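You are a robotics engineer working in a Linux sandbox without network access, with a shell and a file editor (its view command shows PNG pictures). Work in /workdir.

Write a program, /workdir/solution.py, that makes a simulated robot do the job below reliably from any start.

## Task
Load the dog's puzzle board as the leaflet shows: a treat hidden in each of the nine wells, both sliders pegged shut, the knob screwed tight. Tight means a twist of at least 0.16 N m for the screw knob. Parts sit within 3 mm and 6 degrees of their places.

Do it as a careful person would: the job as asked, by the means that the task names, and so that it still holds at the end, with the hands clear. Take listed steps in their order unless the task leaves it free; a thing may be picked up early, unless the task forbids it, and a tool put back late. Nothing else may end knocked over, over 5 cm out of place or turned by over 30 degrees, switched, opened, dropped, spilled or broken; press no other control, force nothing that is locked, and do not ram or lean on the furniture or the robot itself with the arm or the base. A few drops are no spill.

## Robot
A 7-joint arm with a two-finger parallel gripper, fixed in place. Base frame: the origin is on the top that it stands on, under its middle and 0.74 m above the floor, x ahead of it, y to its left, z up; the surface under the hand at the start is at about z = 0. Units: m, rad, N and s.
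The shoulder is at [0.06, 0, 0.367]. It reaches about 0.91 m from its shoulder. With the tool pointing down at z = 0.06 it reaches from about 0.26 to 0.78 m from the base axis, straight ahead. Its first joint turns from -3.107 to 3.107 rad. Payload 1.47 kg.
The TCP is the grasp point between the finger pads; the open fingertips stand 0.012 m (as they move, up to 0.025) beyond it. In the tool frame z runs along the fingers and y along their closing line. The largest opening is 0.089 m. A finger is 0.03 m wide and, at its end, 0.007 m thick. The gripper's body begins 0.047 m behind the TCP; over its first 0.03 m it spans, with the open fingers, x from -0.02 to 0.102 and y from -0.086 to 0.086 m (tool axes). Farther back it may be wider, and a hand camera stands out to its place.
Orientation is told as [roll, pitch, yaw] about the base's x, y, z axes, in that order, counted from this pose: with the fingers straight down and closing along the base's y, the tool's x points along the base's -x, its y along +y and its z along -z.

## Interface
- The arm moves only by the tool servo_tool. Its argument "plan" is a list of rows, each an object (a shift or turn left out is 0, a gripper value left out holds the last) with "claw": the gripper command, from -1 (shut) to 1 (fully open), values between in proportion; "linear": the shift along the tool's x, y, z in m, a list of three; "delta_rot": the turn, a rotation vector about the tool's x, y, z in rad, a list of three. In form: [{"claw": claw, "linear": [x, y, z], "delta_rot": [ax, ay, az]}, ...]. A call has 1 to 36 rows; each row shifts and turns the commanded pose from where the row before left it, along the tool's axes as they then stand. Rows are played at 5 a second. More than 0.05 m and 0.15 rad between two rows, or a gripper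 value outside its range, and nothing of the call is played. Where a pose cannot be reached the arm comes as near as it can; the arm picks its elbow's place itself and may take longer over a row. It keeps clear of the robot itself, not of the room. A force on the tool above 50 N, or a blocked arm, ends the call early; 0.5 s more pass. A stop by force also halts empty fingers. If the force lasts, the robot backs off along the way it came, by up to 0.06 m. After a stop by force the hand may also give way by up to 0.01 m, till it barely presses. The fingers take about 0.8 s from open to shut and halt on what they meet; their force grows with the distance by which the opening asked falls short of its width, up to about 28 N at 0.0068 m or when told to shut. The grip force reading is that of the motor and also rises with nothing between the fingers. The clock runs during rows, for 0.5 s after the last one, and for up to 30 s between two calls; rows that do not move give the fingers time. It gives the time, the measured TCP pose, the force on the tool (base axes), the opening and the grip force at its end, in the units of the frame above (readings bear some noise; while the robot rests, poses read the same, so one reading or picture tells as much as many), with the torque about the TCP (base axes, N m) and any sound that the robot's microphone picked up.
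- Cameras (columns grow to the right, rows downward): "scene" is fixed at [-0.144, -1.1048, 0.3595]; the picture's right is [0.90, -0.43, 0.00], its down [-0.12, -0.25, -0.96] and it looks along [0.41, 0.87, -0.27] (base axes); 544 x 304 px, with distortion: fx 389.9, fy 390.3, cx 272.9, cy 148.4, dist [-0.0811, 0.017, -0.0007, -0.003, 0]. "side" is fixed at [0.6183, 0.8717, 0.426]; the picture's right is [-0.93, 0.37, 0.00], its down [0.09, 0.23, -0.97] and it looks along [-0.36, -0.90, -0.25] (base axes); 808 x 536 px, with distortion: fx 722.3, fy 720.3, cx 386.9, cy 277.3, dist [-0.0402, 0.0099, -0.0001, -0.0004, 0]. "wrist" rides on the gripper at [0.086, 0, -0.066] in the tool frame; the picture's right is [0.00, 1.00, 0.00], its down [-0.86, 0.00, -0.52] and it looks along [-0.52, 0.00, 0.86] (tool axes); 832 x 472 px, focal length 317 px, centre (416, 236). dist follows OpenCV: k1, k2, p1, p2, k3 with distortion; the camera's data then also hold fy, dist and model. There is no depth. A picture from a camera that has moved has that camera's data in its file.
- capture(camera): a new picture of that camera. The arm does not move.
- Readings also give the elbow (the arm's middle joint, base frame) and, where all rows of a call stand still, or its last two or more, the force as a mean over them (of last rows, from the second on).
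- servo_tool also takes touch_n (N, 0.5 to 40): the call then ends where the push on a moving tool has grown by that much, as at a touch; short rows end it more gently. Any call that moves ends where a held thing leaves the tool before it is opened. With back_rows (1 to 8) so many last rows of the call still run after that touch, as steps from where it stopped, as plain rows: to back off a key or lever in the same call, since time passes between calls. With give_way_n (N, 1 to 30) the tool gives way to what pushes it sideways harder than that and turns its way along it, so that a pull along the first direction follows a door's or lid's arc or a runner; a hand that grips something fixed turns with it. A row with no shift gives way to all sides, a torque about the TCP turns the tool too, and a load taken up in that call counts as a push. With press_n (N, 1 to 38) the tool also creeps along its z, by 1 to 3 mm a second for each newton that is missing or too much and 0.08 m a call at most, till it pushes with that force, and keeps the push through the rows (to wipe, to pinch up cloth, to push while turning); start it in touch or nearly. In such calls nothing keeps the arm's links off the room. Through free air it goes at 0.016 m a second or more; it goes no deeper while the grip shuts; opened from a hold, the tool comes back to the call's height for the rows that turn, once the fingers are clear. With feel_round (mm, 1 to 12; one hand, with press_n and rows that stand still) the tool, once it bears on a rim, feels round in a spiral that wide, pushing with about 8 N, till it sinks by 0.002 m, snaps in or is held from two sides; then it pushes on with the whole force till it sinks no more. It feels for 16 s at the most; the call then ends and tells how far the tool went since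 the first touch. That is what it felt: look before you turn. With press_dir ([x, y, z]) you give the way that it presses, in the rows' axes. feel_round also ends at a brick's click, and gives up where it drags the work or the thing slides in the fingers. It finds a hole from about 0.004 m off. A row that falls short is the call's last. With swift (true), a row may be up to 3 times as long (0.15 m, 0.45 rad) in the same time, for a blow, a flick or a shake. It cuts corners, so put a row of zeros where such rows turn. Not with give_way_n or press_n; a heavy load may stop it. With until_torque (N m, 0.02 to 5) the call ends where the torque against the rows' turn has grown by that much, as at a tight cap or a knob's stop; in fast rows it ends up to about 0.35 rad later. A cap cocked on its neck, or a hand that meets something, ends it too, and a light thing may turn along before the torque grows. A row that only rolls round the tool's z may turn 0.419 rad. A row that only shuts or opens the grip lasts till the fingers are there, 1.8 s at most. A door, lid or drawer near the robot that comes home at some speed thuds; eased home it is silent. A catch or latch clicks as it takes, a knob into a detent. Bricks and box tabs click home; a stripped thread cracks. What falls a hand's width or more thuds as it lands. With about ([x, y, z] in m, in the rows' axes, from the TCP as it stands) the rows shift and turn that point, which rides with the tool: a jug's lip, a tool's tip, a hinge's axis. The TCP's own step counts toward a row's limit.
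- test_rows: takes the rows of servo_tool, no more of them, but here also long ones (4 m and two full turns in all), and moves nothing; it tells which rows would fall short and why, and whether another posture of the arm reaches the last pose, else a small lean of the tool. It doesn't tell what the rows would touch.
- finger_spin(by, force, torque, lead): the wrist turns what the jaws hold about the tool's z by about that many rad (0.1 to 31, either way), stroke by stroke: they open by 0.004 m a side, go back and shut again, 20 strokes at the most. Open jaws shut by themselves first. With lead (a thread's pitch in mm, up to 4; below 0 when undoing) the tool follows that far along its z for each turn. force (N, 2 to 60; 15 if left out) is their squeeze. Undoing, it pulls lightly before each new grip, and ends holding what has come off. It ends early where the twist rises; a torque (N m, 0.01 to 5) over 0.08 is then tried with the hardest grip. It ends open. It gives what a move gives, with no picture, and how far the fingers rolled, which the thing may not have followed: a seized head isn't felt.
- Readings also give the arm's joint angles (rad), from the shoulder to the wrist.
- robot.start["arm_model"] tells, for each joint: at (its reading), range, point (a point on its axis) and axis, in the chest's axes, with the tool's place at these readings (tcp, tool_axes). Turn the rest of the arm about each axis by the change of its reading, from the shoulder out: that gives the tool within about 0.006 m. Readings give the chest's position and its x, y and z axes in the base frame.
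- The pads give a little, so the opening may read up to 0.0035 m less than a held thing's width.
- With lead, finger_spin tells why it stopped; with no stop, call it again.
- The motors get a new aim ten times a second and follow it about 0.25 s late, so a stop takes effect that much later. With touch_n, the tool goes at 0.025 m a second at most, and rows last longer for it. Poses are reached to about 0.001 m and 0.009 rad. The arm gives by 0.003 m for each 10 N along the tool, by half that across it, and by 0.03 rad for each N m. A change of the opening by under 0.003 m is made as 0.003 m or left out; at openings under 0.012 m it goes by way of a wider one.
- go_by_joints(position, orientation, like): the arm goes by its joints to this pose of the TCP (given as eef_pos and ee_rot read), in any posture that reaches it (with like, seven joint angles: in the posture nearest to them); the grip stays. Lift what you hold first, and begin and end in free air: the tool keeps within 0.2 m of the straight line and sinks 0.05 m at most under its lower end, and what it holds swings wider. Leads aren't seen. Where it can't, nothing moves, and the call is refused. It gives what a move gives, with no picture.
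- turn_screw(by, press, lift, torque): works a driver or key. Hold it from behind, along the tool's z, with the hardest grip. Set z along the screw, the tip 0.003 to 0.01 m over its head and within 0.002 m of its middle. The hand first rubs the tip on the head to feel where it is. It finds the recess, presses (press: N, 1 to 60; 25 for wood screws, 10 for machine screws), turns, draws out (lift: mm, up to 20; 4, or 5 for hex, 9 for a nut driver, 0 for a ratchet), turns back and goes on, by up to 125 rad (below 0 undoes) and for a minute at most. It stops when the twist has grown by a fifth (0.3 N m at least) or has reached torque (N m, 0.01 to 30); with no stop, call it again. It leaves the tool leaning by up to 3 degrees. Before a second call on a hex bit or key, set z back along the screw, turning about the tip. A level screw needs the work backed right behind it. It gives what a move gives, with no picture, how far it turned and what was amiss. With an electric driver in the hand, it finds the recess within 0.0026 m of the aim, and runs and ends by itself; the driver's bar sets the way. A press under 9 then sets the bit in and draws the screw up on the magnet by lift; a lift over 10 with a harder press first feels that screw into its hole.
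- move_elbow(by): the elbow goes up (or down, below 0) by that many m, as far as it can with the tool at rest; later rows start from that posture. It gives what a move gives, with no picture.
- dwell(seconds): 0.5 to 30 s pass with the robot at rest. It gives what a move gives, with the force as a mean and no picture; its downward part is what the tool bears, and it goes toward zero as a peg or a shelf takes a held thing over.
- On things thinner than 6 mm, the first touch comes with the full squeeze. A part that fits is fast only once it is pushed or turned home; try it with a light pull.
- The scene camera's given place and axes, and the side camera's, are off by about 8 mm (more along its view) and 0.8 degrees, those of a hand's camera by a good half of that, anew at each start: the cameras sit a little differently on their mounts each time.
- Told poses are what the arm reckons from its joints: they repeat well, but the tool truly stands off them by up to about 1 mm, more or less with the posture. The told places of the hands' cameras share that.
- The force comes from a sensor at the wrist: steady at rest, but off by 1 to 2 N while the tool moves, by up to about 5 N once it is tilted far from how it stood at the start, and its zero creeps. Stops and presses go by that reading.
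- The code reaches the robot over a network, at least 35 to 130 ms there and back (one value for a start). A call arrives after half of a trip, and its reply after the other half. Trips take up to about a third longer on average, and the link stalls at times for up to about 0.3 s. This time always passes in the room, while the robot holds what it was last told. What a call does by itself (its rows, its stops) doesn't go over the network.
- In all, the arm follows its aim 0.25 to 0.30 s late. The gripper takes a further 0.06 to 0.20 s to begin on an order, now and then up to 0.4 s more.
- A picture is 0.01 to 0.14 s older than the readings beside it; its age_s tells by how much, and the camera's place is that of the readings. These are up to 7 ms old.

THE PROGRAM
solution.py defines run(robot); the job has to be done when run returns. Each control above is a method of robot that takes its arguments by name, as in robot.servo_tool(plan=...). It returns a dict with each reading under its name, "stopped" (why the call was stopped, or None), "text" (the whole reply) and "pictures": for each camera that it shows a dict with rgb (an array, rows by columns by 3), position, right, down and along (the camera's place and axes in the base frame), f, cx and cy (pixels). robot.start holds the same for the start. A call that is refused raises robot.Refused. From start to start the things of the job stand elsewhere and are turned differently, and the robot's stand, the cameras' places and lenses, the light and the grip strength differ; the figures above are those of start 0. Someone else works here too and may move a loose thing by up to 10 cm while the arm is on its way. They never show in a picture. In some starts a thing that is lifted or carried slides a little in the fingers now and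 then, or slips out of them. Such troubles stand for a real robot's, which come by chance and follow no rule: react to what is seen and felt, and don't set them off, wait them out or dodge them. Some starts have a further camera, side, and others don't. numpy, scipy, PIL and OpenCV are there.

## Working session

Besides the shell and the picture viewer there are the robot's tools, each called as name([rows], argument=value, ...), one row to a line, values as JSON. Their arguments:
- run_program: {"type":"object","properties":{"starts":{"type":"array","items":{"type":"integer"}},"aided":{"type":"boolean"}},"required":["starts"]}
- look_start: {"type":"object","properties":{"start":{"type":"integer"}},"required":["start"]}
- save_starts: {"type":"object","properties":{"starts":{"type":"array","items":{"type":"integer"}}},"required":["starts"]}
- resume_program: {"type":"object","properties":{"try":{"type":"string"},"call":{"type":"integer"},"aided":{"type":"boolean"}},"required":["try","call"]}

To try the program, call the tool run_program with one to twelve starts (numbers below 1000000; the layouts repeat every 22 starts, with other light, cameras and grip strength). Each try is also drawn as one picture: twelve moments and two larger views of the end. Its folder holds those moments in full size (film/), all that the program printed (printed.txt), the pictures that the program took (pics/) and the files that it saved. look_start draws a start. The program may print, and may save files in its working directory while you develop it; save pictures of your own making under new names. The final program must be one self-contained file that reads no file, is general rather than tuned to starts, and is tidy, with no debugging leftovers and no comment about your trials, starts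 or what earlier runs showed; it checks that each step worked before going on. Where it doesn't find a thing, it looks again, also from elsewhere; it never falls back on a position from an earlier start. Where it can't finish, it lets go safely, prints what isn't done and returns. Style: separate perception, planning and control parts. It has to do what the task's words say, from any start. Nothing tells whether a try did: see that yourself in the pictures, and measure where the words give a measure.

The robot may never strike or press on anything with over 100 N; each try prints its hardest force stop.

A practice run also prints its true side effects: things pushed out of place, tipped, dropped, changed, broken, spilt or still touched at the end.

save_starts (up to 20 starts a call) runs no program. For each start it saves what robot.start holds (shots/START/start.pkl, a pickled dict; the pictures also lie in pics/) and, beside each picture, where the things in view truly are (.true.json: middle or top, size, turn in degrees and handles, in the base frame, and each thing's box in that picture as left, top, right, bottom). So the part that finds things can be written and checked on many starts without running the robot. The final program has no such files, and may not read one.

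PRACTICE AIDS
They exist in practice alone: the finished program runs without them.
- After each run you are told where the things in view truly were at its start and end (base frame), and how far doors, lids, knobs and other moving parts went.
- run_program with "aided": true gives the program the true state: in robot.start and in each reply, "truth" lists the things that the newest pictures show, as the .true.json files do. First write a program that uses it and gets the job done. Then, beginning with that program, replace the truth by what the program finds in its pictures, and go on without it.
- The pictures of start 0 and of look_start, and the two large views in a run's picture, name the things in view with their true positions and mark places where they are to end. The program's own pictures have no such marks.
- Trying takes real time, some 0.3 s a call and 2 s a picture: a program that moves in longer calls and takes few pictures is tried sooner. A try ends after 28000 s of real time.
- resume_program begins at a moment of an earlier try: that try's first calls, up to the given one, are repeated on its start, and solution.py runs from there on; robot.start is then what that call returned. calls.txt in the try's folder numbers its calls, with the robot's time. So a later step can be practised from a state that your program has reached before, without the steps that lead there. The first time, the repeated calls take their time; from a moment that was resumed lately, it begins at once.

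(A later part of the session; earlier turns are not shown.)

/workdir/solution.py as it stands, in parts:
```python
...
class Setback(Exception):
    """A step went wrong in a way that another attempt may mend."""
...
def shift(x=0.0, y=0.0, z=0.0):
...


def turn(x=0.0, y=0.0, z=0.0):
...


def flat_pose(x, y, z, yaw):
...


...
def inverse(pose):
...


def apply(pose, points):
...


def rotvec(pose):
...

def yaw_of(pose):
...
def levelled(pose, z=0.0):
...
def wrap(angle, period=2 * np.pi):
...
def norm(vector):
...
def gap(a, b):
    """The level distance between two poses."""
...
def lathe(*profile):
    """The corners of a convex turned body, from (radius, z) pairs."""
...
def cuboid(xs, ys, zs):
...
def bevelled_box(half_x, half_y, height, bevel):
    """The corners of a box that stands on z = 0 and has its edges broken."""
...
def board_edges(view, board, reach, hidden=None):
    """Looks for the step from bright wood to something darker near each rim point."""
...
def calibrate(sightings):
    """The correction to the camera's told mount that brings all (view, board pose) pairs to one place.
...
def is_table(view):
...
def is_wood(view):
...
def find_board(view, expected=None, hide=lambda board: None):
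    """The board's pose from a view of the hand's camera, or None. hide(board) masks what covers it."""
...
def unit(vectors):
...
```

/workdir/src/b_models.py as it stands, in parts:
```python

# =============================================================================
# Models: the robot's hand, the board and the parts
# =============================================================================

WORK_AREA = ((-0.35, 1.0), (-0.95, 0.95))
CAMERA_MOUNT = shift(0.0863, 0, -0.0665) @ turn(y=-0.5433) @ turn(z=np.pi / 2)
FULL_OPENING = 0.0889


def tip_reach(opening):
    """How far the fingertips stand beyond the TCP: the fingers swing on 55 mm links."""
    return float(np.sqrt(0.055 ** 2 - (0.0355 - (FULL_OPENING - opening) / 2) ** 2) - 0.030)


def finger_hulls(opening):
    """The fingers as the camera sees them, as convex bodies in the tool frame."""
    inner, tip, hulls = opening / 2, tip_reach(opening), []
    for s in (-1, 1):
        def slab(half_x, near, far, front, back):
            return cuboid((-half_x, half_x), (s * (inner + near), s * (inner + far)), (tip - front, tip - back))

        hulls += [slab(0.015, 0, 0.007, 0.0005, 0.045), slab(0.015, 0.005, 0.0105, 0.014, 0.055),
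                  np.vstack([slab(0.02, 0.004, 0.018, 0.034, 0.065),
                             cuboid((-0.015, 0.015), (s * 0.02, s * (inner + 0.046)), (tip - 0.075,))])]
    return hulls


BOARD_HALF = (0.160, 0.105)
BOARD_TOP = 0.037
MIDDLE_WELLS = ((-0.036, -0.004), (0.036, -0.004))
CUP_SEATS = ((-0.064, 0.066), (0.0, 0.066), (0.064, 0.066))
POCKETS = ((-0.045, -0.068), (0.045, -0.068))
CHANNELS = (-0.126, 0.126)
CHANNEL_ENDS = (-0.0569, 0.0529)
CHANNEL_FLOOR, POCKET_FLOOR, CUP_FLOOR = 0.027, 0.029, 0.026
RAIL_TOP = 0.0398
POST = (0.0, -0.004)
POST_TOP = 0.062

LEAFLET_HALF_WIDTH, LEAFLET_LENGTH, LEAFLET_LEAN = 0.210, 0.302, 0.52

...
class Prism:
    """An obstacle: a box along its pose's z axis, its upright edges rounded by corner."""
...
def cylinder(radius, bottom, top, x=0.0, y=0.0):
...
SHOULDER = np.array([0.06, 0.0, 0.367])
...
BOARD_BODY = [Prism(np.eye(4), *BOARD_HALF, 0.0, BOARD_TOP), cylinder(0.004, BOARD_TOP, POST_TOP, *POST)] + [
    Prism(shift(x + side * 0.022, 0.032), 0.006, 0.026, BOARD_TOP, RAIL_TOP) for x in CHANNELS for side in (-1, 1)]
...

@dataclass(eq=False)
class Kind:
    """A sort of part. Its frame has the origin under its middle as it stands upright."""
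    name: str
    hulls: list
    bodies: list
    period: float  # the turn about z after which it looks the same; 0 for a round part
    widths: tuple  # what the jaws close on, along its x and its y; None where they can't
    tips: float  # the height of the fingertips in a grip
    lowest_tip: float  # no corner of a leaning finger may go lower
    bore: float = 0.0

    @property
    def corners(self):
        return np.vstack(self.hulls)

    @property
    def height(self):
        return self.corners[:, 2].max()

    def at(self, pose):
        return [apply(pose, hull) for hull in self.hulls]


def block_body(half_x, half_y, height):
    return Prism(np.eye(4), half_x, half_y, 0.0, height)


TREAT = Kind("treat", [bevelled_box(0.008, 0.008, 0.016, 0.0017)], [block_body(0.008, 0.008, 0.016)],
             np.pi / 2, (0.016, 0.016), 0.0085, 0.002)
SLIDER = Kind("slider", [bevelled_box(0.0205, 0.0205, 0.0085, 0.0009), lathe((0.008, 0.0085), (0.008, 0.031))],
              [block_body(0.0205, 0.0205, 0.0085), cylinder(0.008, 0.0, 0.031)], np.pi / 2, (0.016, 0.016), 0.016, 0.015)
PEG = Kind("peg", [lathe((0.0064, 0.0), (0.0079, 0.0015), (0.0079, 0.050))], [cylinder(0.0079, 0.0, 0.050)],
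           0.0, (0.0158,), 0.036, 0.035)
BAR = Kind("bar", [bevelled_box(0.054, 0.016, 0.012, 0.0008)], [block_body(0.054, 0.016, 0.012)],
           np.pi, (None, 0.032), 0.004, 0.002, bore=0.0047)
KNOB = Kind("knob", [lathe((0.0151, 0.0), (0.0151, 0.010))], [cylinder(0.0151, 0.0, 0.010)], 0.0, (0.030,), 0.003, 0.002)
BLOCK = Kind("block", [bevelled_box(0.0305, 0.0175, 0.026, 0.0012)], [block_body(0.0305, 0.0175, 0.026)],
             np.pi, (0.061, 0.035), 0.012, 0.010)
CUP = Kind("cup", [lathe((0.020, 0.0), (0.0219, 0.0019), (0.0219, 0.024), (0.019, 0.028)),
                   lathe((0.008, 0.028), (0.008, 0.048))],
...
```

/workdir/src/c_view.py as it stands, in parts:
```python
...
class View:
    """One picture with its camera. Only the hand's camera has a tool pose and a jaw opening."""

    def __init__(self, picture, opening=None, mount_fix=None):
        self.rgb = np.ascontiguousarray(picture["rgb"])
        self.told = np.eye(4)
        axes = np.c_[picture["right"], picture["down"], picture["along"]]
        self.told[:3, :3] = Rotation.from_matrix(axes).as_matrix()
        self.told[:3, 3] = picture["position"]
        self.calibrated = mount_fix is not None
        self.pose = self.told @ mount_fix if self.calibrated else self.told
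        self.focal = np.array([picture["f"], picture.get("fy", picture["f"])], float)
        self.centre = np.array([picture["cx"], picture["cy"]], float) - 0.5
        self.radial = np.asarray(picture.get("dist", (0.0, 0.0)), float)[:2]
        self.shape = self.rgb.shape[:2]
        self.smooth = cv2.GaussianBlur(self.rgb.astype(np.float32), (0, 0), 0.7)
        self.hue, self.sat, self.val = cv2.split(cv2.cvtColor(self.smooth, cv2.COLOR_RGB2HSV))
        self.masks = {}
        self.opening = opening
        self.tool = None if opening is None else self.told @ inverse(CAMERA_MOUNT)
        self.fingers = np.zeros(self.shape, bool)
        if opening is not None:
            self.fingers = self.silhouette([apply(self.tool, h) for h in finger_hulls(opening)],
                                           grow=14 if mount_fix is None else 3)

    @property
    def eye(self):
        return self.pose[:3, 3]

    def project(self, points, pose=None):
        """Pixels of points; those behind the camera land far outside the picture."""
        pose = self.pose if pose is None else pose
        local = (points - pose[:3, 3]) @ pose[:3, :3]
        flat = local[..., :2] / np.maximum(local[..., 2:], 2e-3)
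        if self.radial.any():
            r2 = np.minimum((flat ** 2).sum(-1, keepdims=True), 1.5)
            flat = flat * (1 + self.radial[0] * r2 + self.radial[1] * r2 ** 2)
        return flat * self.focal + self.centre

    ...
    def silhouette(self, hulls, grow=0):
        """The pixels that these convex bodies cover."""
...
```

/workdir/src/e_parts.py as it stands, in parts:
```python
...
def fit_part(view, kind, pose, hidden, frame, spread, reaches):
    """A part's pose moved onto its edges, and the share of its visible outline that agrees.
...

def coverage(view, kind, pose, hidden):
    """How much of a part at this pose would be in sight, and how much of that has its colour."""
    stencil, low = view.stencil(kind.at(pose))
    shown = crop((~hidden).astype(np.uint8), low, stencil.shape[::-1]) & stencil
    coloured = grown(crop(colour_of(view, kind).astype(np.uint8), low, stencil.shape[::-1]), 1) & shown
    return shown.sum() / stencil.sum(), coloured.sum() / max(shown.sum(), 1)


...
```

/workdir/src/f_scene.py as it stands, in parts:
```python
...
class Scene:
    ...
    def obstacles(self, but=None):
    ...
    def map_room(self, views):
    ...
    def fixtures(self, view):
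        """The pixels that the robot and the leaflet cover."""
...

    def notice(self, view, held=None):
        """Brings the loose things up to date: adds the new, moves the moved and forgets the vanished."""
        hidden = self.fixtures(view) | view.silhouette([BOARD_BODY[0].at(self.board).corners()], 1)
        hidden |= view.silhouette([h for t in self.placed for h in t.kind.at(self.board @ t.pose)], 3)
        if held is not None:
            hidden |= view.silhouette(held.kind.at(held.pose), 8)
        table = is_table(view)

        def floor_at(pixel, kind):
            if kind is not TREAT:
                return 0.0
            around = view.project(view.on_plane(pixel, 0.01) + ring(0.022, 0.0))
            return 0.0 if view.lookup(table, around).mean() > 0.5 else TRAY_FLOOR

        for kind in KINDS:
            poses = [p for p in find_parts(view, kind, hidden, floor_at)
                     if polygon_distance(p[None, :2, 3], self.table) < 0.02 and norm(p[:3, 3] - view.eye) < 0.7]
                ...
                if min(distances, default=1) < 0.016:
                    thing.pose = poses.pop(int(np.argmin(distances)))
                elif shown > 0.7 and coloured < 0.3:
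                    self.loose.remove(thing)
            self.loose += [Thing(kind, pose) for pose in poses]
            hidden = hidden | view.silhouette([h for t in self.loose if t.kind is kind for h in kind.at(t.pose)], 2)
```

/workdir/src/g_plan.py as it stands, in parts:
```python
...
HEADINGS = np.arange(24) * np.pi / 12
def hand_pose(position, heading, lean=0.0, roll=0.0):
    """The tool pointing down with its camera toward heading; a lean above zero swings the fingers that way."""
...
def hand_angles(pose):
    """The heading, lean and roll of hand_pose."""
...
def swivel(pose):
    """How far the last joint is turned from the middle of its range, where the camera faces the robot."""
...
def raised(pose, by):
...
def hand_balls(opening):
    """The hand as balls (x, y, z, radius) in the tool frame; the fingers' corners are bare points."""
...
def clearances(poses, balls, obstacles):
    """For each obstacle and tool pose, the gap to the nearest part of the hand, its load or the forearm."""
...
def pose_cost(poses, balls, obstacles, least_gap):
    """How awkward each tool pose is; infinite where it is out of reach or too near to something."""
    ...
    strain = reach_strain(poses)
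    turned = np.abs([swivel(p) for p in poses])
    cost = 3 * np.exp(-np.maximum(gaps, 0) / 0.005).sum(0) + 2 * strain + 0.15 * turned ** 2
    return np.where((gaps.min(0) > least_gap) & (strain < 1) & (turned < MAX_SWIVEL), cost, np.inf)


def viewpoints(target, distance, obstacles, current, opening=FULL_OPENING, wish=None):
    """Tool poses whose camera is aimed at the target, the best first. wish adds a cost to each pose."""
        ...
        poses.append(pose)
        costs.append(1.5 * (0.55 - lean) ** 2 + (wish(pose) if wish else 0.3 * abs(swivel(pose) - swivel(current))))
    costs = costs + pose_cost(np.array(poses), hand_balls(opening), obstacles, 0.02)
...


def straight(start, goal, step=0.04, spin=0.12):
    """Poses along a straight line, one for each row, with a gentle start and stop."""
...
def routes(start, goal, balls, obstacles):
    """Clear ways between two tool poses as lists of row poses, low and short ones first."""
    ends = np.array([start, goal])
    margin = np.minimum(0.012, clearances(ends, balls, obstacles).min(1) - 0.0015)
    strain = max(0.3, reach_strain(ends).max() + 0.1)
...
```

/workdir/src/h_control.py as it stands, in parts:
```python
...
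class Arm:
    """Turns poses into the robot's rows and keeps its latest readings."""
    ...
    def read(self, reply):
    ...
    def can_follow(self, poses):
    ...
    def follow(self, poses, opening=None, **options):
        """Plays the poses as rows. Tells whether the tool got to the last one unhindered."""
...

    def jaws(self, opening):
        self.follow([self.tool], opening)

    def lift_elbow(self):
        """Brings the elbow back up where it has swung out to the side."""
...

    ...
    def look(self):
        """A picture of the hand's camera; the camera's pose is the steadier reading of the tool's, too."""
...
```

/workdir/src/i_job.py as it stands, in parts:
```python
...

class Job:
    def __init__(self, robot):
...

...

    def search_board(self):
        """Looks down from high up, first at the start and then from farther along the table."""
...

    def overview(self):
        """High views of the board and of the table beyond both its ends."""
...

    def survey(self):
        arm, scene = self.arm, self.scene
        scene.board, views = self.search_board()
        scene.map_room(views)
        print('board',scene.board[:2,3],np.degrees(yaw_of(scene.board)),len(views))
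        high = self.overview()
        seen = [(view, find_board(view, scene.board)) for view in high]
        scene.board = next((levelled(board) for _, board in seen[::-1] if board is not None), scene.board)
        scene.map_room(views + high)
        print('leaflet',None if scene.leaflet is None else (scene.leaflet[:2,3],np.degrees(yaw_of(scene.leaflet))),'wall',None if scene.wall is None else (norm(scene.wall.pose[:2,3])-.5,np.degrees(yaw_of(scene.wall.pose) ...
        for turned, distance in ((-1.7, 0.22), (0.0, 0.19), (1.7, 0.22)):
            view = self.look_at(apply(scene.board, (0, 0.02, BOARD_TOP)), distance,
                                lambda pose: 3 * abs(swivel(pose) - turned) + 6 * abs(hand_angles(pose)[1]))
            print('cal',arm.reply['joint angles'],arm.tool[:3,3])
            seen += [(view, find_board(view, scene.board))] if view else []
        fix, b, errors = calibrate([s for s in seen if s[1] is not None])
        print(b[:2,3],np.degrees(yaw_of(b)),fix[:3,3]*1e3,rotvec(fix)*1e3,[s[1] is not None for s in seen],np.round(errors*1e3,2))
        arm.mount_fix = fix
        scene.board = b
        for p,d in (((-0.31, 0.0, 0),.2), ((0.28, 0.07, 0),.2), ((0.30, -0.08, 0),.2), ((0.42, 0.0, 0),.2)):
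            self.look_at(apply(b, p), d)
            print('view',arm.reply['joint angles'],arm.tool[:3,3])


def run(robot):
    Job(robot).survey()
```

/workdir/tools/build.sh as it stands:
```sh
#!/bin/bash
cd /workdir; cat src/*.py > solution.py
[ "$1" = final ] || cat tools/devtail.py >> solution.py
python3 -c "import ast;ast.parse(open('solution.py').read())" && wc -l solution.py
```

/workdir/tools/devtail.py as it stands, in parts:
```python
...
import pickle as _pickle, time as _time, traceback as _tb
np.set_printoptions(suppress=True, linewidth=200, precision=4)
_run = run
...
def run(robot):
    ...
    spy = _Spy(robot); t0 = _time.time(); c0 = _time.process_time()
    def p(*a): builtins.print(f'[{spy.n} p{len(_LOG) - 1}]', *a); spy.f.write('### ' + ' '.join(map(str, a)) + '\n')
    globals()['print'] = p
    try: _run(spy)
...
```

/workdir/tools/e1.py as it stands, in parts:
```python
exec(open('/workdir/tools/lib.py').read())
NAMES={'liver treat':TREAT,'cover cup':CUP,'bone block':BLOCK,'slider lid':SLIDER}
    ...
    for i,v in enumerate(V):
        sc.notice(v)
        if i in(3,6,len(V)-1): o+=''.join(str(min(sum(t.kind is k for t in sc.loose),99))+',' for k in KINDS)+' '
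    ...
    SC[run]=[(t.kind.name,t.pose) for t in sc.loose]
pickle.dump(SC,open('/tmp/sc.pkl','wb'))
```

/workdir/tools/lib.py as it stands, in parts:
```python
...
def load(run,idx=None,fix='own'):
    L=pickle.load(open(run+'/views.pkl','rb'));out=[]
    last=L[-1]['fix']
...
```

```bash
cd /workdir && python3 - <<'E'
p='src/b_models.py';s=open(p).read()
a=s.index('@dataclass(eq=False)\nclass Kind')
s=s[:a]+'''@dataclass(eq=False)
class Kind:
    """A sort of part. Its frame has the origin under its middle as it stands upright."""
    name: str
    hulls: list
    bodies: list
    period: float  # the turn about z after which it looks the same; 0 for a round part
    widths: tuple  # what the jaws close on: one value if that is round, else along y and along x
    tips: float  # the height of the fingertips in a grip
    lowest_tip: float  # no corner of a leaning finger may go lower
    bore: float = 0.0

    @property
    def corners(self):
        return np.vstack(self.hulls)

    @property
    def height(self):
        return self.corners[:, 2].max()

    def at(self, pose):
        return [apply(pose, hull) for hull in self.hulls]


def upright_box(half_x, half_y, height):
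    return Prism(np.eye(4), half_x, half_y, 0.0, height)


TREAT = Kind("treat", [bevelled_box(0.008, 0.008, 0.016, 0.0017)], [upright_box(0.008, 0.008, 0.016)],
             np.pi / 2, (0.016, 0.016), 0.0085, 0.002)
SLIDER = Kind("slider", [bevelled_box(0.0205, 0.0205, 0.0085, 0.0009), lathe((0.008, 0.0085), (0.008, 0.031))],
              [upright_box(0.0205, 0.0205, 0.0085), cylinder(0.008, 0.0, 0.031)], np.pi / 2, (0.016,), 0.016, 0.0155)
PEG = Kind("peg", [lathe((0.0068, 0.0), (0.0079, 0.0011), (0.0079, 0.049), (0.007, 0.050))],
           [cylinder(0.0079, 0.0, 0.050)], 0.0, (0.0158,), 0.036, 0.035)
BAR = Kind("bar", [bevelled_box(0.0542, 0.0167, 0.0127, 0.0008)], [upright_box(0.0542, 0.0167, 0.0127)],
           np.pi, (0.0334, None), 0.004, 0.0025, bore=0.0047)
KNOB = Kind("knob", [lathe((0.0147, 0.0055), (0.0147, 0.0153)), lathe((0.008, 0.0), (0.008, 0.0055))],
            [cylinder(0.0147, 0.0, 0.0153)], 0.0, (0.0294,), 0.0055, 0.003)
BLOCK = Kind("block", [bevelled_box(0.0305, 0.0175, 0.026, 0.0012)], [upright_box(0.0305, 0.0175, 0.026)],
             np.pi, (0.035, 0.061), 0.012, 0.0105)
CUP = Kind("cup", [lathe((0.020, 0.0), (0.0219, 0.0019), (0.0219, 0.024), (0.019, 0.028)),
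                   lathe((0.008, 0.028), (0.008, 0.048))],
           [cylinder(0.0219, 0.0, 0.028), cylinder(0.008, 0.0, 0.048)], 0.0, (0.016,), 0.032, 0.030)
KINDS = (CUP, BLOCK, BAR, SLIDER, PEG, KNOB, TREAT)
TRAY_FLOOR = 0.004


@dataclass(eq=False)
class Thing:
    kind: Kind
    pose: np.ndarray
    seen_in: object = None


@dataclass(eq=False)
class Seat:
    """A part's place, in the board's frame. It goes in at the height rim and comes to rest at floor."""
    name: str
    kind: Kind
    x: float
    y: float
    rim: float
    floor: float
    keyed: bool = False  # the part has to be turned as the board is
    slide: float = 0.0  # how far along y from its place the part goes in

    def home(self):
        return shift(self.x, self.y, self.floor)

    def entry(self, z):
        return shift(self.x, self.y + self.slide, z)


WELL_FLOOR = 0.010
SEATS = (
    [Seat("treat under a slider", TREAT, x, 0.030, CHANNEL_FLOOR, WELL_FLOOR) for x in CHANNELS]
    + [Seat("treat under the bar", TREAT, x, y, BOARD_TOP, WELL_FLOOR) for x, y in MIDDLE_WELLS]
    + [Seat("treat under a block", TREAT, x, y, POCKET_FLOOR, WELL_FLOOR) for x, y in POCKETS]
    + [Seat("treat under a cup", TREAT, x, y, CUP_FLOOR, 0.022) for x, y in CUP_SEATS]
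    + [Seat("slider", SLIDER, x, 0.0305, BOARD_TOP, CHANNEL_FLOOR, True, -0.056) for x in CHANNELS]
    + [Seat("peg", PEG, x, -0.003, CHANNEL_FLOOR, 0.007) for x in CHANNELS]
    + [Seat("bar", BAR, *POST, POST_TOP, BOARD_TOP, True), Seat("knob", KNOB, *POST, POST_TOP, 0.0497)]
    + [Seat("block", BLOCK, x, y, BOARD_TOP, POCKET_FLOOR, True) for x, y in POCKETS]
    + [Seat("cup", CUP, x, y, BOARD_TOP, CUP_FLOOR) for x, y in CUP_SEATS])
'''
open(p,'w').write(s)

p='src/f_scene.py';s=open(p).read()
s=s.replace("thing.pose = poses.pop(int(np.argmin(distances)))","thing.pose, thing.seen_in = poses.pop(int(np.argmin(distances))), view")
s=s.replace("[Thing(kind, pose) for pose in poses]","[Thing(kind, pose, view) for pose in poses]")
a=s.index('    def notice');b=s.index('        table = is_table(view)')
s=s[:a]+'''    def covers(self, view, board):
        """The pixels that the parts on the board cover."""
        return view.silhouette([h for t in self.placed if t.kind is not TREAT for h in t.kind.at(board @ t.pose)], 4)

    def track_board(self, view, hidden):
        """The board as this view has it, or None; a shift of the board is taken over."""
        hidden = hidden | self.fixtures(view)
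        if board_edges(view, self.board, 2, hidden).sought < 90 and is_wood(view).mean() < 0.08:
            return None
        board = find_board(view, self.board, lambda pose: hidden | self.covers(view, pose))
        if board is not None:
            self.board = levelled(board)
        return board

    def notice(self, view, hidden):
        """Brings the loose things up to date: adds the new, moves the moved and forgets the vanished."""
        hidden = hidden | self.fixtures(view) | self.covers(view, self.board)
        hidden |= view.silhouette([BOARD_BODY[0].at(self.board).corners()], 1)
'''+s[b:]
open(p,'w').write(s)

p='src/e_parts.py';s=open(p).read()
s=s.replace('''def coverage(view''','''def fit_held(view, kind, held):
    """A held part's pose in the tool's frame from where it was last, or None if it isn't seen there."""
    frame = view.tool @ shift(z=tip_reach(view.opening) - 0.006)
    pose = view.tool @ held
    firm, agreement = fit_part(view, kind, pose, view.fingers, frame, (0.003, 0.0006, 0.0007, 0.004, 0.008, 0.03), (6, 3, 2))
    if agreement < 0.85:
        slid, better = fit_part(view, kind, pose, view.fingers, frame, (0.006, 0.001, 0.006, 0.01, 0.15, 0.15), (20, 12, 6, 3, 2))
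        if better > agreement + 0.1:
            firm, agreement = slid, better
    print('   held', kind.name, round(agreement, 2), (inverse(pose) @ firm)[:3, 3] * 1e3, np.degrees(rotvec(inverse(pose) @ firm)))  #DBG
    return inverse(view.tool) @ firm if agreement > 0.5 else None


def coverage(view''')
open(p,'w').write(s)

p='src/g_plan.py';s=open(p).read()
s=s.replace("margin = np.minimum(0.012,","margin = np.minimum(0.014,")
s=s.replace("costs.append(1.5 * (0.55 - lean) ** 2 + (wish","costs.append(1.0 * (0.3 - lean) ** 2 + (wish")
s=s.replace('''    turned = np.abs([swivel(p) for p in poses])
    cost = 3 * np.exp(-np.maximum(gaps, 0) / 0.005).sum(0) + 2 * strain + 0.15 * turned ** 2
''','''    turned = np.abs([swivel(p) for p in poses])
    sideways = np.abs((np.cross(unit((poses[:, :3, 3] - SHOULDER) * (1, 1, 0)), poses[:, :3, 2]))[:, 2])
    cost = 3 * np.exp(-np.maximum(gaps, 0) / 0.004).max(0) + 2 * strain + 0.15 * turned ** 2 + 6 * sideways ** 2
''')
s+='''

# =============================================================================
# Planning: grips
# =============================================================================

LEANS = (0.0, -0.15, 0.15, -0.3, 0.3, -0.45, 0.45, 0.6)
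JAW_PLAY = 0.014
HOVER = 0.045


@dataclass(eq=False)
class Transfer:
    """How to move a thing: the tool's pose on the part, the width there, and the part's turn in its seat."""
    grip: np.ndarray
    width: float
    yaw: float
    cost: float


def grip_pose(kind, heading, lean):
    """The tool's pose in the frame of a part that it holds, and the width between the jaws."""
    width = kind.widths[0] if len(kind.widths) == 1 else kind.widths[int(round(heading / (np.pi / 2))) % 2]
    tips = max(kind.tips, kind.lowest_tip + 0.015 * abs(np.sin(lean)))
    middle = (tips + kind.height) / 2
    if width is None or kind.height - tips < 0.005:
        return None, None
    return hand_pose((0, 0, middle), heading, lean) @ shift(z=(middle - tips) / np.cos(lean) - tip_reach(width)), width


def load_balls(kind, held):
    """A held part as points in the tool's frame."""
    points = []
    for body in kind.bodies:
        xs, ys = (np.linspace(-h, h, int(h / 0.005) + 2) for h in (body.half_x, body.half_y))
        grid = cuboid(xs, ys, (body.bottom, body.top))
        if body.corner:
            grid[:, :2] *= np.minimum(1, body.corner / (np.linalg.norm(grid[:, :2], axis=1, keepdims=True) + 1e-9))
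        points.append(apply(held, grid))
    return np.pad(np.vstack(points), ((0, 0), (0, 1)))


def release_height(seat, board, grip, yaw, width):
    """How low a part can be brought before the fingers would touch the board."""
    tool = board @ seat.entry(seat.floor) @ turn(z=yaw) @ grip
    lifts = np.arange(0, 0.035, 0.0005)
    gaps = clearances(np.array([raised(tool, z) for z in lifts]), hand_balls(width + 0.008),
                      [body.at(board) for body in BOARD_BODY[:1] + BOARD_BODY[2:]]).min(0)
    return seat.floor + lifts[np.argmax(gaps > 0.0014)]


def stop_cost(poses, width, obstacles):
    """The cost of working at these tool poses and of hovering above them."""
    balls = hand_balls(width + JAW_PLAY)
    return np.maximum(pose_cost(poses, balls, obstacles, 0.001), pose_cost(raised(poses, HOVER), balls, obstacles, 0.004))


def transfers(thing, seat, board, obstacles):
    """The ways to take a thing and bring it to its seat without a new grip, the best first."""
    kind, found = thing.kind, []
    steps = range(0, 24, 1 if len(kind.widths) == 1 else 6)
    for lean in LEANS[:1] if kind is KNOB and seat.rim else LEANS:
        grips = {step: grip_pose(kind, HEADINGS[step], lean) for step in range(24)}
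        for width in {grips[step][1] for step in steps} - {None}:
            usable = [step for step in steps if grips[step][1] == width]
            taking = stop_cost(np.array([thing.pose @ grips[step][0] for step in usable]), width, obstacles)
            if not np.isfinite(taking).any():
                continue
            grips_at_seat = [turn(z=heading - HEADINGS[usable[0]]) @ grips[usable[0]][0] for heading in HEADINGS]
            z = seat.floor if kind is not TREAT or not seat.rim else RAIL_TOP + 0.002 - kind.tips + 0.015 * abs(np.sin(lean))
            giving = np.max([stop_cost(np.array([board @ shift(seat.x, seat.y + dy, z) @ grip for grip in grips_at_seat]),
                                       width - 0.006, obstacles) for dy in {0.0, seat.slide}], axis=0)
            stride = int(round(kind.period / HEADINGS[1])) if seat.keyed else 1
            for step, cost in zip(usable, taking):
                end = min(range(step % stride, 24, stride), key=lambda s: giving[s])
                found.append(Transfer(grips[step][0], width, HEADINGS[end] - HEADINGS[step],
                                      cost + giving[end] + 2.5 * abs(lean) + 5 * width))
    return sorted((t for t in found if np.isfinite(t.cost)), key=lambda t: t.cost)
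'''
open(p,'w').write(s)

p='src/h_control.py';s=open(p).read()
s=s.replace('''    def jaws(self, opening):''','''    def settle(self, goal):
        """Goes to a nearby pose and takes out what the joints' play leaves over."""
        self.line(goal, 0.02)
        for _ in range(2):
            if gap(goal, self.tool) > 0.0005:
                self.follow([goal])

    def jaws(self, opening):''')
s=s.replace('''    def lift_elbow''','''    def spin(self, by, **options):
        self.read(self.robot.finger_spin(by=by, **options))
        return self.reply["text"]

    def lift_elbow''')
open(p,'w').write(s)

p='src/i_job.py';s=open(p).read()
a=s.index('class Job');b=s.index('    def search_board')
s=s[:a]+'''@dataclass(eq=False)
class Load:
    """The thing in the hand, its pose in the tool's frame and the jaws' opening on it."""
    thing: Thing
    held: np.ndarray
    opening: float


class Job:
    def __init__(self, robot):
        self.arm = Arm(robot)
        self.scene = Scene()
        self.load = None
        self.done = {}

    # ---- getting about ----

    def travel(self, goal, opening=None):
        """Goes to a pose by a clear way. Tells whether there was one."""
        arm = self.arm
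        balls = hand_balls(arm.opening)
        if opening is not None:
            balls = np.vstack([balls, hand_balls(opening)])
        if self.load:
            balls = np.vstack([balls, load_balls(self.load.thing.kind, self.load.held)])
        for way in itertools.islice(routes(arm.tool, goal, balls, self.scene.obstacles()), 0, 16, 2):
            if arm.can_follow(way):
                arrived = arm.follow(way, opening)
                self.check_load()
                if not arrived:
                    raise Setback(f"the arm stopped on its way: {arm.stopped}")
                arm.lift_elbow()
                return True
        return False

    def check_load(self):
        if self.load and self.arm.opening < self.load.opening - 0.006:
            name, self.load = self.load.thing.kind.name, None
            raise Setback(f"the {name} slipped out of the fingers")

    def observe(self):
        """Takes a picture and learns from it. Gives the picture and the board as that has it."""
        view = self.arm.look()
        if not view.calibrated:
            return view, find_board(view, self.scene.board)
        hidden = np.zeros(view.shape, bool)
        if self.load:
            kind = self.load.thing.kind
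            held = fit_held(view, kind, self.load.held)
            self.load.held = self.load.held if held is None else held
            hidden = view.silhouette(kind.at(view.tool @ self.load.held), 6)
        board = self.scene.track_board(view, hidden)
        self.scene.notice(view, hidden)
        return view, board

    def look_at(self, target, distance, wish=None):
        for pose in viewpoints(np.asarray(target, float), distance, self.scene.obstacles(), self.arm.tool, wish=wish)[:4]:
            if self.travel(pose, FULL_OPENING):
                return self.observe()
        return None, None

    # ---- the survey ----

'''+s[b:]
a=s.index('    def survey')
s=s[:a]+'''    def survey(self):
        """Finds the board, the room's fixtures, the camera's true mount and the loose parts."""
        arm, scene = self.arm, self.scene
        scene.board, first = self.search_board()
        scene.map_room(first)
        for _ in range(3):
            seen = [(view, find_board(view, scene.board)) for view in self.overview()]
            high = [view for view, _ in seen]
            scene.board = next((levelled(board) for _, board in seen[::-1] if board is not None), scene.board)
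            scene.map_room(first + high)
            for turned, distance in ((-1.7, 0.23), (0.0, 0.20), (1.7, 0.23)):
                seen.append(self.look_at(apply(scene.board, (0, 0.03, BOARD_TOP)), distance,
                                         lambda pose: 3 * abs(swivel(pose) - turned) + 6 * abs(hand_angles(pose)[1])))
            sightings = [(view, board) for view, board in seen if board is not None]
            if len(sightings) >= 4:
                mount_fix, board, errors = calibrate(sightings)
                print('calibrated', mount_fix[:3, 3] * 1e3, rotvec(mount_fix) * 1e3, errors * 1e3)  #DBG
                if errors.max() < 0.0035:
                    break
        else:
            raise Setback("the board wasn't seen steadily")
        arm.mount_fix, scene.board = mount_fix, board
        for view, _ in seen:
            if view is not None:
                view.correct(mount_fix)
                scene.notice(view, view.fingers)
        print('loose', [sum(t.kind is k for t in scene.loose) for k in KINDS])  #DBG

    # ---- taking ----

    def choose(self, seat):
        """A loose thing for a seat and the way to bring it there."""
        scene, options = self.scene, []
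        for thing in scene.loose:
            if thing.kind is seat.kind:
                options += [(t, thing) for t in transfers(thing, seat, scene.board, scene.obstacles(thing))[:3]]
        return sorted(options, key=lambda option: option[0].cost)

    def take(self, seat):
        arm, scene = self.arm, self.scene
        for transfer, thing in self.choose(seat)[:5]:
            if self.travel(raised(thing.pose @ transfer.grip, HOVER), transfer.width + JAW_PLAY):
                break
        else:
            raise Setback(f"no way to a {seat.kind.name}")
        expected = thing.pose
        view, _ = self.observe()
        if thing.seen_in is not view:
            if thing in scene.loose:
                scene.loose.remove(thing)
            raise Setback(f"the {seat.kind.name} isn't where it was")
        period = thing.kind.period
        change = wrap(yaw_of(thing.pose) - yaw_of(expected), period) if period else 0.0
        thing.pose = flat_pose(*thing.pose[:3, 3], yaw_of(expected) + change)
        goal = thing.pose @ transfer.grip
        print('  take', thing.pose[:3, 3], round(np.degrees(yaw_of(thing.pose))), 'off', round(gap(expected, thing.pose) * 1e3, 1), round(np.degrees(change)), 'swivel/lean', round(swivel(goal), 2), round(hand_angles(goal)[1], 2), 'cost', round(transfer.cost, 2), arm.reply['joint angles'])  #DBG
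        if not arm.follow(straight(arm.tool, raised(goal, thing.kind.height - thing.kind.tips + 0.008), 0.02)):
            raise Setback("the arm stopped above the part")
        arm.line(goal, 0.005, touch_n=6)
        if arm.tool[2, 3] > goal[2, 3] + 0.003:
            arm.line(raised(goal, HOVER))
            raise Setback(f"the fingers met something beside the {seat.kind.name}")
        arm.jaws(0.0)
        offset = (inverse(arm.tool) @ goal)[:3, 3]
        print('  gripped', arm.opening, arm.reply['grip_force'], offset * 1e3)  #DBG
        if not -0.0055 < arm.opening - transfer.width < 0.002:
            arm.jaws(transfer.width + JAW_PLAY)
            arm.line(raised(arm.tool, HOVER))
            raise Setback(f"the jaws didn't close on the {seat.kind.name}")
        scene.loose.remove(thing)
        self.load = Load(thing, shift(offset[0], 0, offset[2]) @ inverse(transfer.grip), arm.opening)
        arm.line(raised(arm.tool, 0.03), 0.02)
        self.check_load()
        return transfer

    # ---- putting ----

    def aim_at(self, seat, yaw):
        """Hovers over the seat and measures the board and the load. Gives the tool's pose for a part's height."""
        scene, board = self.scene, self.scene.board
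        height = max(seat.rim, RAIL_TOP) + 0.014
        for _ in range(4):
            if not self.travel(board @ seat.entry(height) @ turn(z=yaw) @ inverse(self.load.held)):
                raise Setback(f"no way to the place of the {seat.name}")
            view, board = self.observe()
            if board is None:
                raise Setback("the board isn't where it was")
            print('  aim', board[:3, 3], round(np.degrees(yaw_of(board)), 2), rotvec(inverse(levelled(board)) @ board)[:2] * 1e3, 'swivel', round(swivel(view.tool), 2), self.arm.reply['joint angles'])  #DBG
            if gap(view.tool @ self.load.held, board @ seat.entry(height)) < 0.006:
                return board
        raise Setback(f"the {seat.name} won't come over its place")

    def let_go(self, play=0.008):
        arm = self.arm
        opening, self.load = self.load.opening + play + 0.002, None
        arm.jaws(opening)
        arm.line(raised(arm.tool, HOVER + 0.005), 0.02)

    def put(self, seat, transfer):
        arm, load = self.arm, self.load
        board = self.aim_at(seat, transfer.yaw)

        def tool_for(z, dy=0.0):
            return board @ shift(y=dy) @ seat.entry(z) @ turn(z=transfer.yaw) @ inverse(load.held)

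        def where():
            return (inverse(board @ seat.home()) @ arm.tool @ load.held)[:3, 3]

        if seat.kind is TREAT:
            z = release_height(seat, board, inverse(load.held), transfer.yaw, transfer.width)
            arm.settle(tool_for(z + 0.006))
            arm.line(tool_for(z), 0.003, touch_n=4)
        else:
            arm.settle(tool_for(seat.rim + 0.003))
            print('  above', where() * 1e3)  #DBG
            arm.line(tool_for(seat.floor - 0.001), 0.002, touch_n=8)
        print('  down', where() * 1e3, arm.stopped, arm.force)  #DBG
        self.check_load()
        if seat.slide and where()[2] < 0.002:
            arm.line(tool_for(seat.floor + 0.0004, -seat.slide), 0.004, touch_n=8)
            print('  slid', where() * 1e3, arm.stopped, arm.force)  #DBG
        if seat.kind is KNOB:
            for _ in range(4):
                print(arm.spin(12.0, force=20, torque=0.2, lead=1.25))  #DBG
                print('  spun', where() * 1e3)  #DBG
        self.done[seat] = Thing(seat.kind, seat.home())
        self.scene.placed.append(self.done[seat])
        self.let_go()
        self.observe()

    def run(self):
        self.survey()
        for seat in SEATS:
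            print(seat.name, seat.x)  #DBG
            for _ in range(2):
                try:
                    self.put(seat, self.take(seat))
                    break
                except Setback as setback:
                    print('SETBACK', setback)  #DBG
                    if self.load:
                        return


def run(robot):
    Job(robot).run()
'''
open(p,'w').write(s)

p='src/c_view.py';s=open(p).read()
a=s.index('        self.masks = {}');b=s.index('    @property\n    def eye')
s=s[:a]+'''        self.opening = opening
        self.tool = self.told @ inverse(CAMERA_MOUNT)
        self.correct(mount_fix)

    def correct(self, mount_fix):
        """Takes the camera's true mount into account, if that is known."""
        self.calibrated = mount_fix is not None
        self.pose = self.told @ mount_fix if self.calibrated else self.told
        self.fingers = self.silhouette([apply(self.tool, hull) for hull in finger_hulls(self.opening)],
                                       3 if self.calibrated else 14)
        self.masks = {}

'''+s[b:]
s=s.replace('''        self.calibrated = mount_fix is not None
        self.pose = self.told @ mount_fix if self.calibrated else self.told
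        self.focal''','''        self.focal''')
s=s.replace('def __init__(self, picture, opening=None, mount_fix=None):','def __init__(self, picture, opening, mount_fix=None):')
s=s.replace('''"""One picture with its camera. Only the hand's camera has a tool pose and a jaw opening."""''','''"""A picture of the hand's camera, with the poses of the camera and the tool."""''')
s=s.replace('''        self.radial = np.asarray(picture.get("dist", (0.0, 0.0)), float)[:2]
''','').replace('''        if self.radial.any():
            r2 = np.minimum((flat ** 2).sum(-1, keepdims=True), 1.5)
            flat = flat * (1 + self.radial[0] * r2 + self.radial[1] * r2 ** 2)
''','')
open(p,'w').write(s)

p='tools/devtail.py';s=open(p).read()
s=s.replace("def p(*a): builtins.print(f'[{spy.n} p{len(_LOG) - 1}]', *a); spy.f.write('### ' + ' '.join(map(str, a)) + '\\n')",
"""lf = open('log.txt', 'w')
    def p(*a):
        line = f'[{spy.n} p{len(_LOG) - 1}] ' + ' '.join(map(str, a))
        lf.write(line + '\\n'); lf.flush(); spy.f.write('### ' + line + '\\n')
        if str(a[0]).startswith(('SETBACK', 'Not done', 'Done', 'Stopped')): builtins.print(line[:160])""")
s=s.replace("precision=4","precision=3")
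open(p,'w').write(s)
open('tools/build.sh','w').write('''#!/bin/bash
cd /workdir
if [ "$1" = final ]; then cat src/*.py | grep -v '#DBG$' > solution.py; else cat src/*.py tools/devtail.py > solution.py; fi
python3 -c "import ast;ast.parse(open('solution.py').read())" && wc -l solution.py
''')
p='tools/e1.py';s=open(p).read()
s=s.replace("sc.notice(v)","sc.notice(v,v.fingers)");open(p,'w').write(s)
E
grep -h '"dist"' shots/*/pics/000_wrist.json | wc -l; python3 tools/e1.py runs/008_* | cut -c1-60; tools/build.sh
cat > /tmp/p.py <<'E'
exec(open('/workdir/tools/lib.py').read())
SC=pickle.load(open('/tmp/sc.pkl','rb'))
for r,L in SC.items():
    V=load(r,range(4),fix='last');sc=Scene();sc.board=pickle.load(open(r+'/views.pkl','rb'))[-1]['board'];sc.map_room(V[:4])
    sc.loose=[Thing([k for k in KINDS if k.name==n][0],p) for n,p in L];o=r[9:];t0=time.time()
    for seat in SEATS:
        O=sorted([(t.cost,i,t,th) for i,th in enumerate(sc.loose) if th.kind is seat.kind for t in transfers(th,seat,sc.board,sc.obstacles(th))[:1]],key=lambda a:a[0])
        if O: c,_,t,th=O[0];sc.loose.remove(th);o+=f' {seat.kind.name[0]}{c:.1f}/{hand_angles(t.grip)[1]:.2f}'.replace('/0.00','').replace('/-0.00','')
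        else: o+=f' {seat.kind.name.upper()}!'
        sc.placed.append(Thing(seat.kind,seat.home()))
    print(o,round(time.time()-t0))
E
python3 /tmp/p.py
```

```text
0
start12 3,2,1,2,2,1,9, 3,2,1,2,2,1,9, 3,2,1,2,2,1,9,  treat 
start17 3,2,1,2,2,1,9, 3,2,1,2,2,1,9, 3,2,1,2,2,1,9,  treat 
start20 3,2,1,2,1,1,9, 3,2,1,2,1,1,9, 3,2,1,2,1,1,9,  treat 
start21 3,2,1,2,2,2,9, 3,2,1,2,2,2,9, 3,2,1,2,2,2,9,  treat 
start3 3,2,1,2,2,1,9, 3,2,1,2,2,1,10, 3,2,1,2,2,1,10,  treat
start5 3,2,1,2,2,1,9, 3,2,1,2,2,1,9, 3,2,1,2,2,1,9,  treat [
start7 3,2,1,2,2,1,9, 3,2,1,2,2,1,9, 3,2,1,2,2,1,9,  treat [
start9 3,2,1,2,2,1,9, 3,2,1,2,2,1,9, 3,2,1,2,2,1,9,  treat [
1496 solution.py
start12 t2.0 t2.0 t1.1 t1.6/-0.15 t1.6/-0.15 t1.6/-0.15 t2.1/-0.30 t2.2/-0.30 t2.3/-0.30 s1.5 s1.5 p1.3/0.15 p1.5/0.15 b2.3 k2.1 b1.3 b1.3 c0.1 c0.1 c0.9/0.30 5
start17 t2.0 t2.0 t1.6/-0.15 t1.1 t2.7/-0.30 t1.6/-0.15 t1.1 t1.3 TREAT! s2.0/-0.15 s1.5 p1.7/-0.15 p1.4/0.15 b2.8 k2.1 b3.3/-0.30 b2.6/-0.15 c0.1 c0.1 c0.1 5
start20 t2.0 t2.0 t1.3 t1.6/-0.15 t2.1/-0.30 t2.8/-0.30 t1.1 t1.1 t1.1 s1.5 s2.0/-0.15 p1.4/0.15 PEG! b3.2 k2.4 b2.8/-0.30 b3.6/-0.30 c0.1 c0.1 c0.1 5
start21 t2.0 t2.0 t1.1 t1.1 t1.6/-0.15 t1.2 t1.8/-0.15 t2.6/-0.30 TREAT! s1.5 s1.5 p1.4 p1.4/0.15 b2.3 k1.4 b1.7 b1.3 c0.1 c0.1 c0.1 5
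start3 t2.1 t1.9 t1.2 t1.6/-0.15 t1.6/-0.15 t1.6/-0.15 t2.3/-0.30 t2.4/-0.30 t3.2/-0.45 s2.0/-0.15 s1.5 p1.7/-0.15 p1.5 b2.1 KNOB! b1.2 b1.5 c0.1 c0.1 c1.0/0.30 6
start5 t2.0 t2.0 t1.1 t1.6/-0.15 t1.6/-0.15 t2.2/-0.30 t1.1 t1.1 t1.1 s1.5 s2.1/-0.15 p1.4/0.15 p1.7/-0.15 b2.2 k1.7 b2.2/-0.15 b3.5/-0.30 c0.1 c0.1 c0.1 6
start7 t2.0 t1.9 t1.1 t1.1 t1.1 t1.1 t1.1 t1.1 t1.1 s1.5 s1.6 p1.8/0.30 p4.1/0.60 BAR! KNOB! b1.3 b1.7 c0.1 c0.1 c0.1 5
start9 t1.9 t2.0 t1.1 t1.6/0.15 t1.6/0.15 t1.6/0.15 t2.1/0.30 t2.1/0.30 t2.6/0.30 s1.5 s3.1/-0.45 p1.8/-0.15 p1.9/-0.30 b5.6/0.30 k1.4 b1.3 b1.3 c0.1 c0.1 c0.1 5
```

run_program(starts=[5], aided=true)

```text
start 5: the program ran to its end; ended at 511 s after 275 calls; force stops 1, the hardest at 54 N; side effects: dp block1 is still touched; picture: runs/009_start5/film.png
truly, at the start (base frame, m): puzzle board middle [0.266, 0.065, 0.031], turned -94.0 degrees; liver treat middle [0.172, 0.413, 0.012], turned -112.0 degrees; liver treat middle [0.164, 0.368, 0.012], turned -95.0 degrees; liver treat middle [0.155, 0.322, 0.012], turned -101.0 degrees; liver treat middle [0.217, 0.404, 0.012], turned -107.0 degrees; liver treat middle [0.209, 0.359, 0.012], turned -90.0 degrees; liver treat middle [0.2, 0.314, 0.012], turned -96.0 degrees; liver treat middle [0.263, 0.395, 0.012], turned -102.0 degrees; liver treat middle [0.254, 0.35, 0.012], turned -108.0 degrees; liver treat middle [0.245, 0.305, 0.012], turned -91.0 degrees; cover cup middle [0.364, -0.167, 0.024], turned 6.0 degrees; cover cup middle [0.354, -0.235, 0.024], turned 6.0 degrees; cover cup middle [0.378, -0.311, 0.024], turned 32.0 degrees; bone block middle [0.297, -0.151, 0.013], turned -84.0 degrees; bone block middle [0.292, -0.278, 0.013],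 turned -100.0 degrees; slider lid middle [0.13, -0.204, 0.016], turned -119.0 degrees
truly, at the end (base frame, m): puzzle board middle [0.243, 0.076, 0.031], turned -105.0 degrees; liver treat middle [0.305, 0.059, 0.029], turned -180.0 degrees; liver treat middle [0.288, -0.003, 0.029], turned 165.0 degrees; liver treat middle [0.304, 0.189, 0.016], turned -151.0 degrees; liver treat middle [0.236, -0.055, 0.016], turned 150.0 degrees; liver treat middle [0.188, 0.137, 0.018], turned -149.0 degrees; liver treat middle [0.247, 0.111, 0.026], turned -166.0 degrees; liver treat middle [0.323, 0.119, 0.029], turned -74.0 degrees; liver treat middle [0.228, 0.042, 0.026], turned 180.0 degrees; liver treat middle [0.162, 0.05, 0.018], turned -179.0 degrees; cover cup middle [0.364, -0.167, 0.024], turned 6.0 degrees; cover cup middle [0.354, -0.235, 0.024], turned 6.0 degrees; cover cup middle [0.378, -0.311, 0.024], turned 32.0 degrees; bone block middle [0.297, -0.151, 0.013], turned -84.0 degrees; bone block middle [0.199, 0.114, 0.066], turned -94.0 degrees; slider lid middle [0.183, -0.039, 0.043], turned -105.0 degrees
[54 p13] SETBACK the treat isn't where it was
[150 p32] SETBACK the treat isn't where it was
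[238 p48] SETBACK the jaws didn't close on the bar
[246 p49] SETBACK the jaws didn't close on the bar
[275 p54] SETBACK the board isn't where it was
real 531 cpu 25
```

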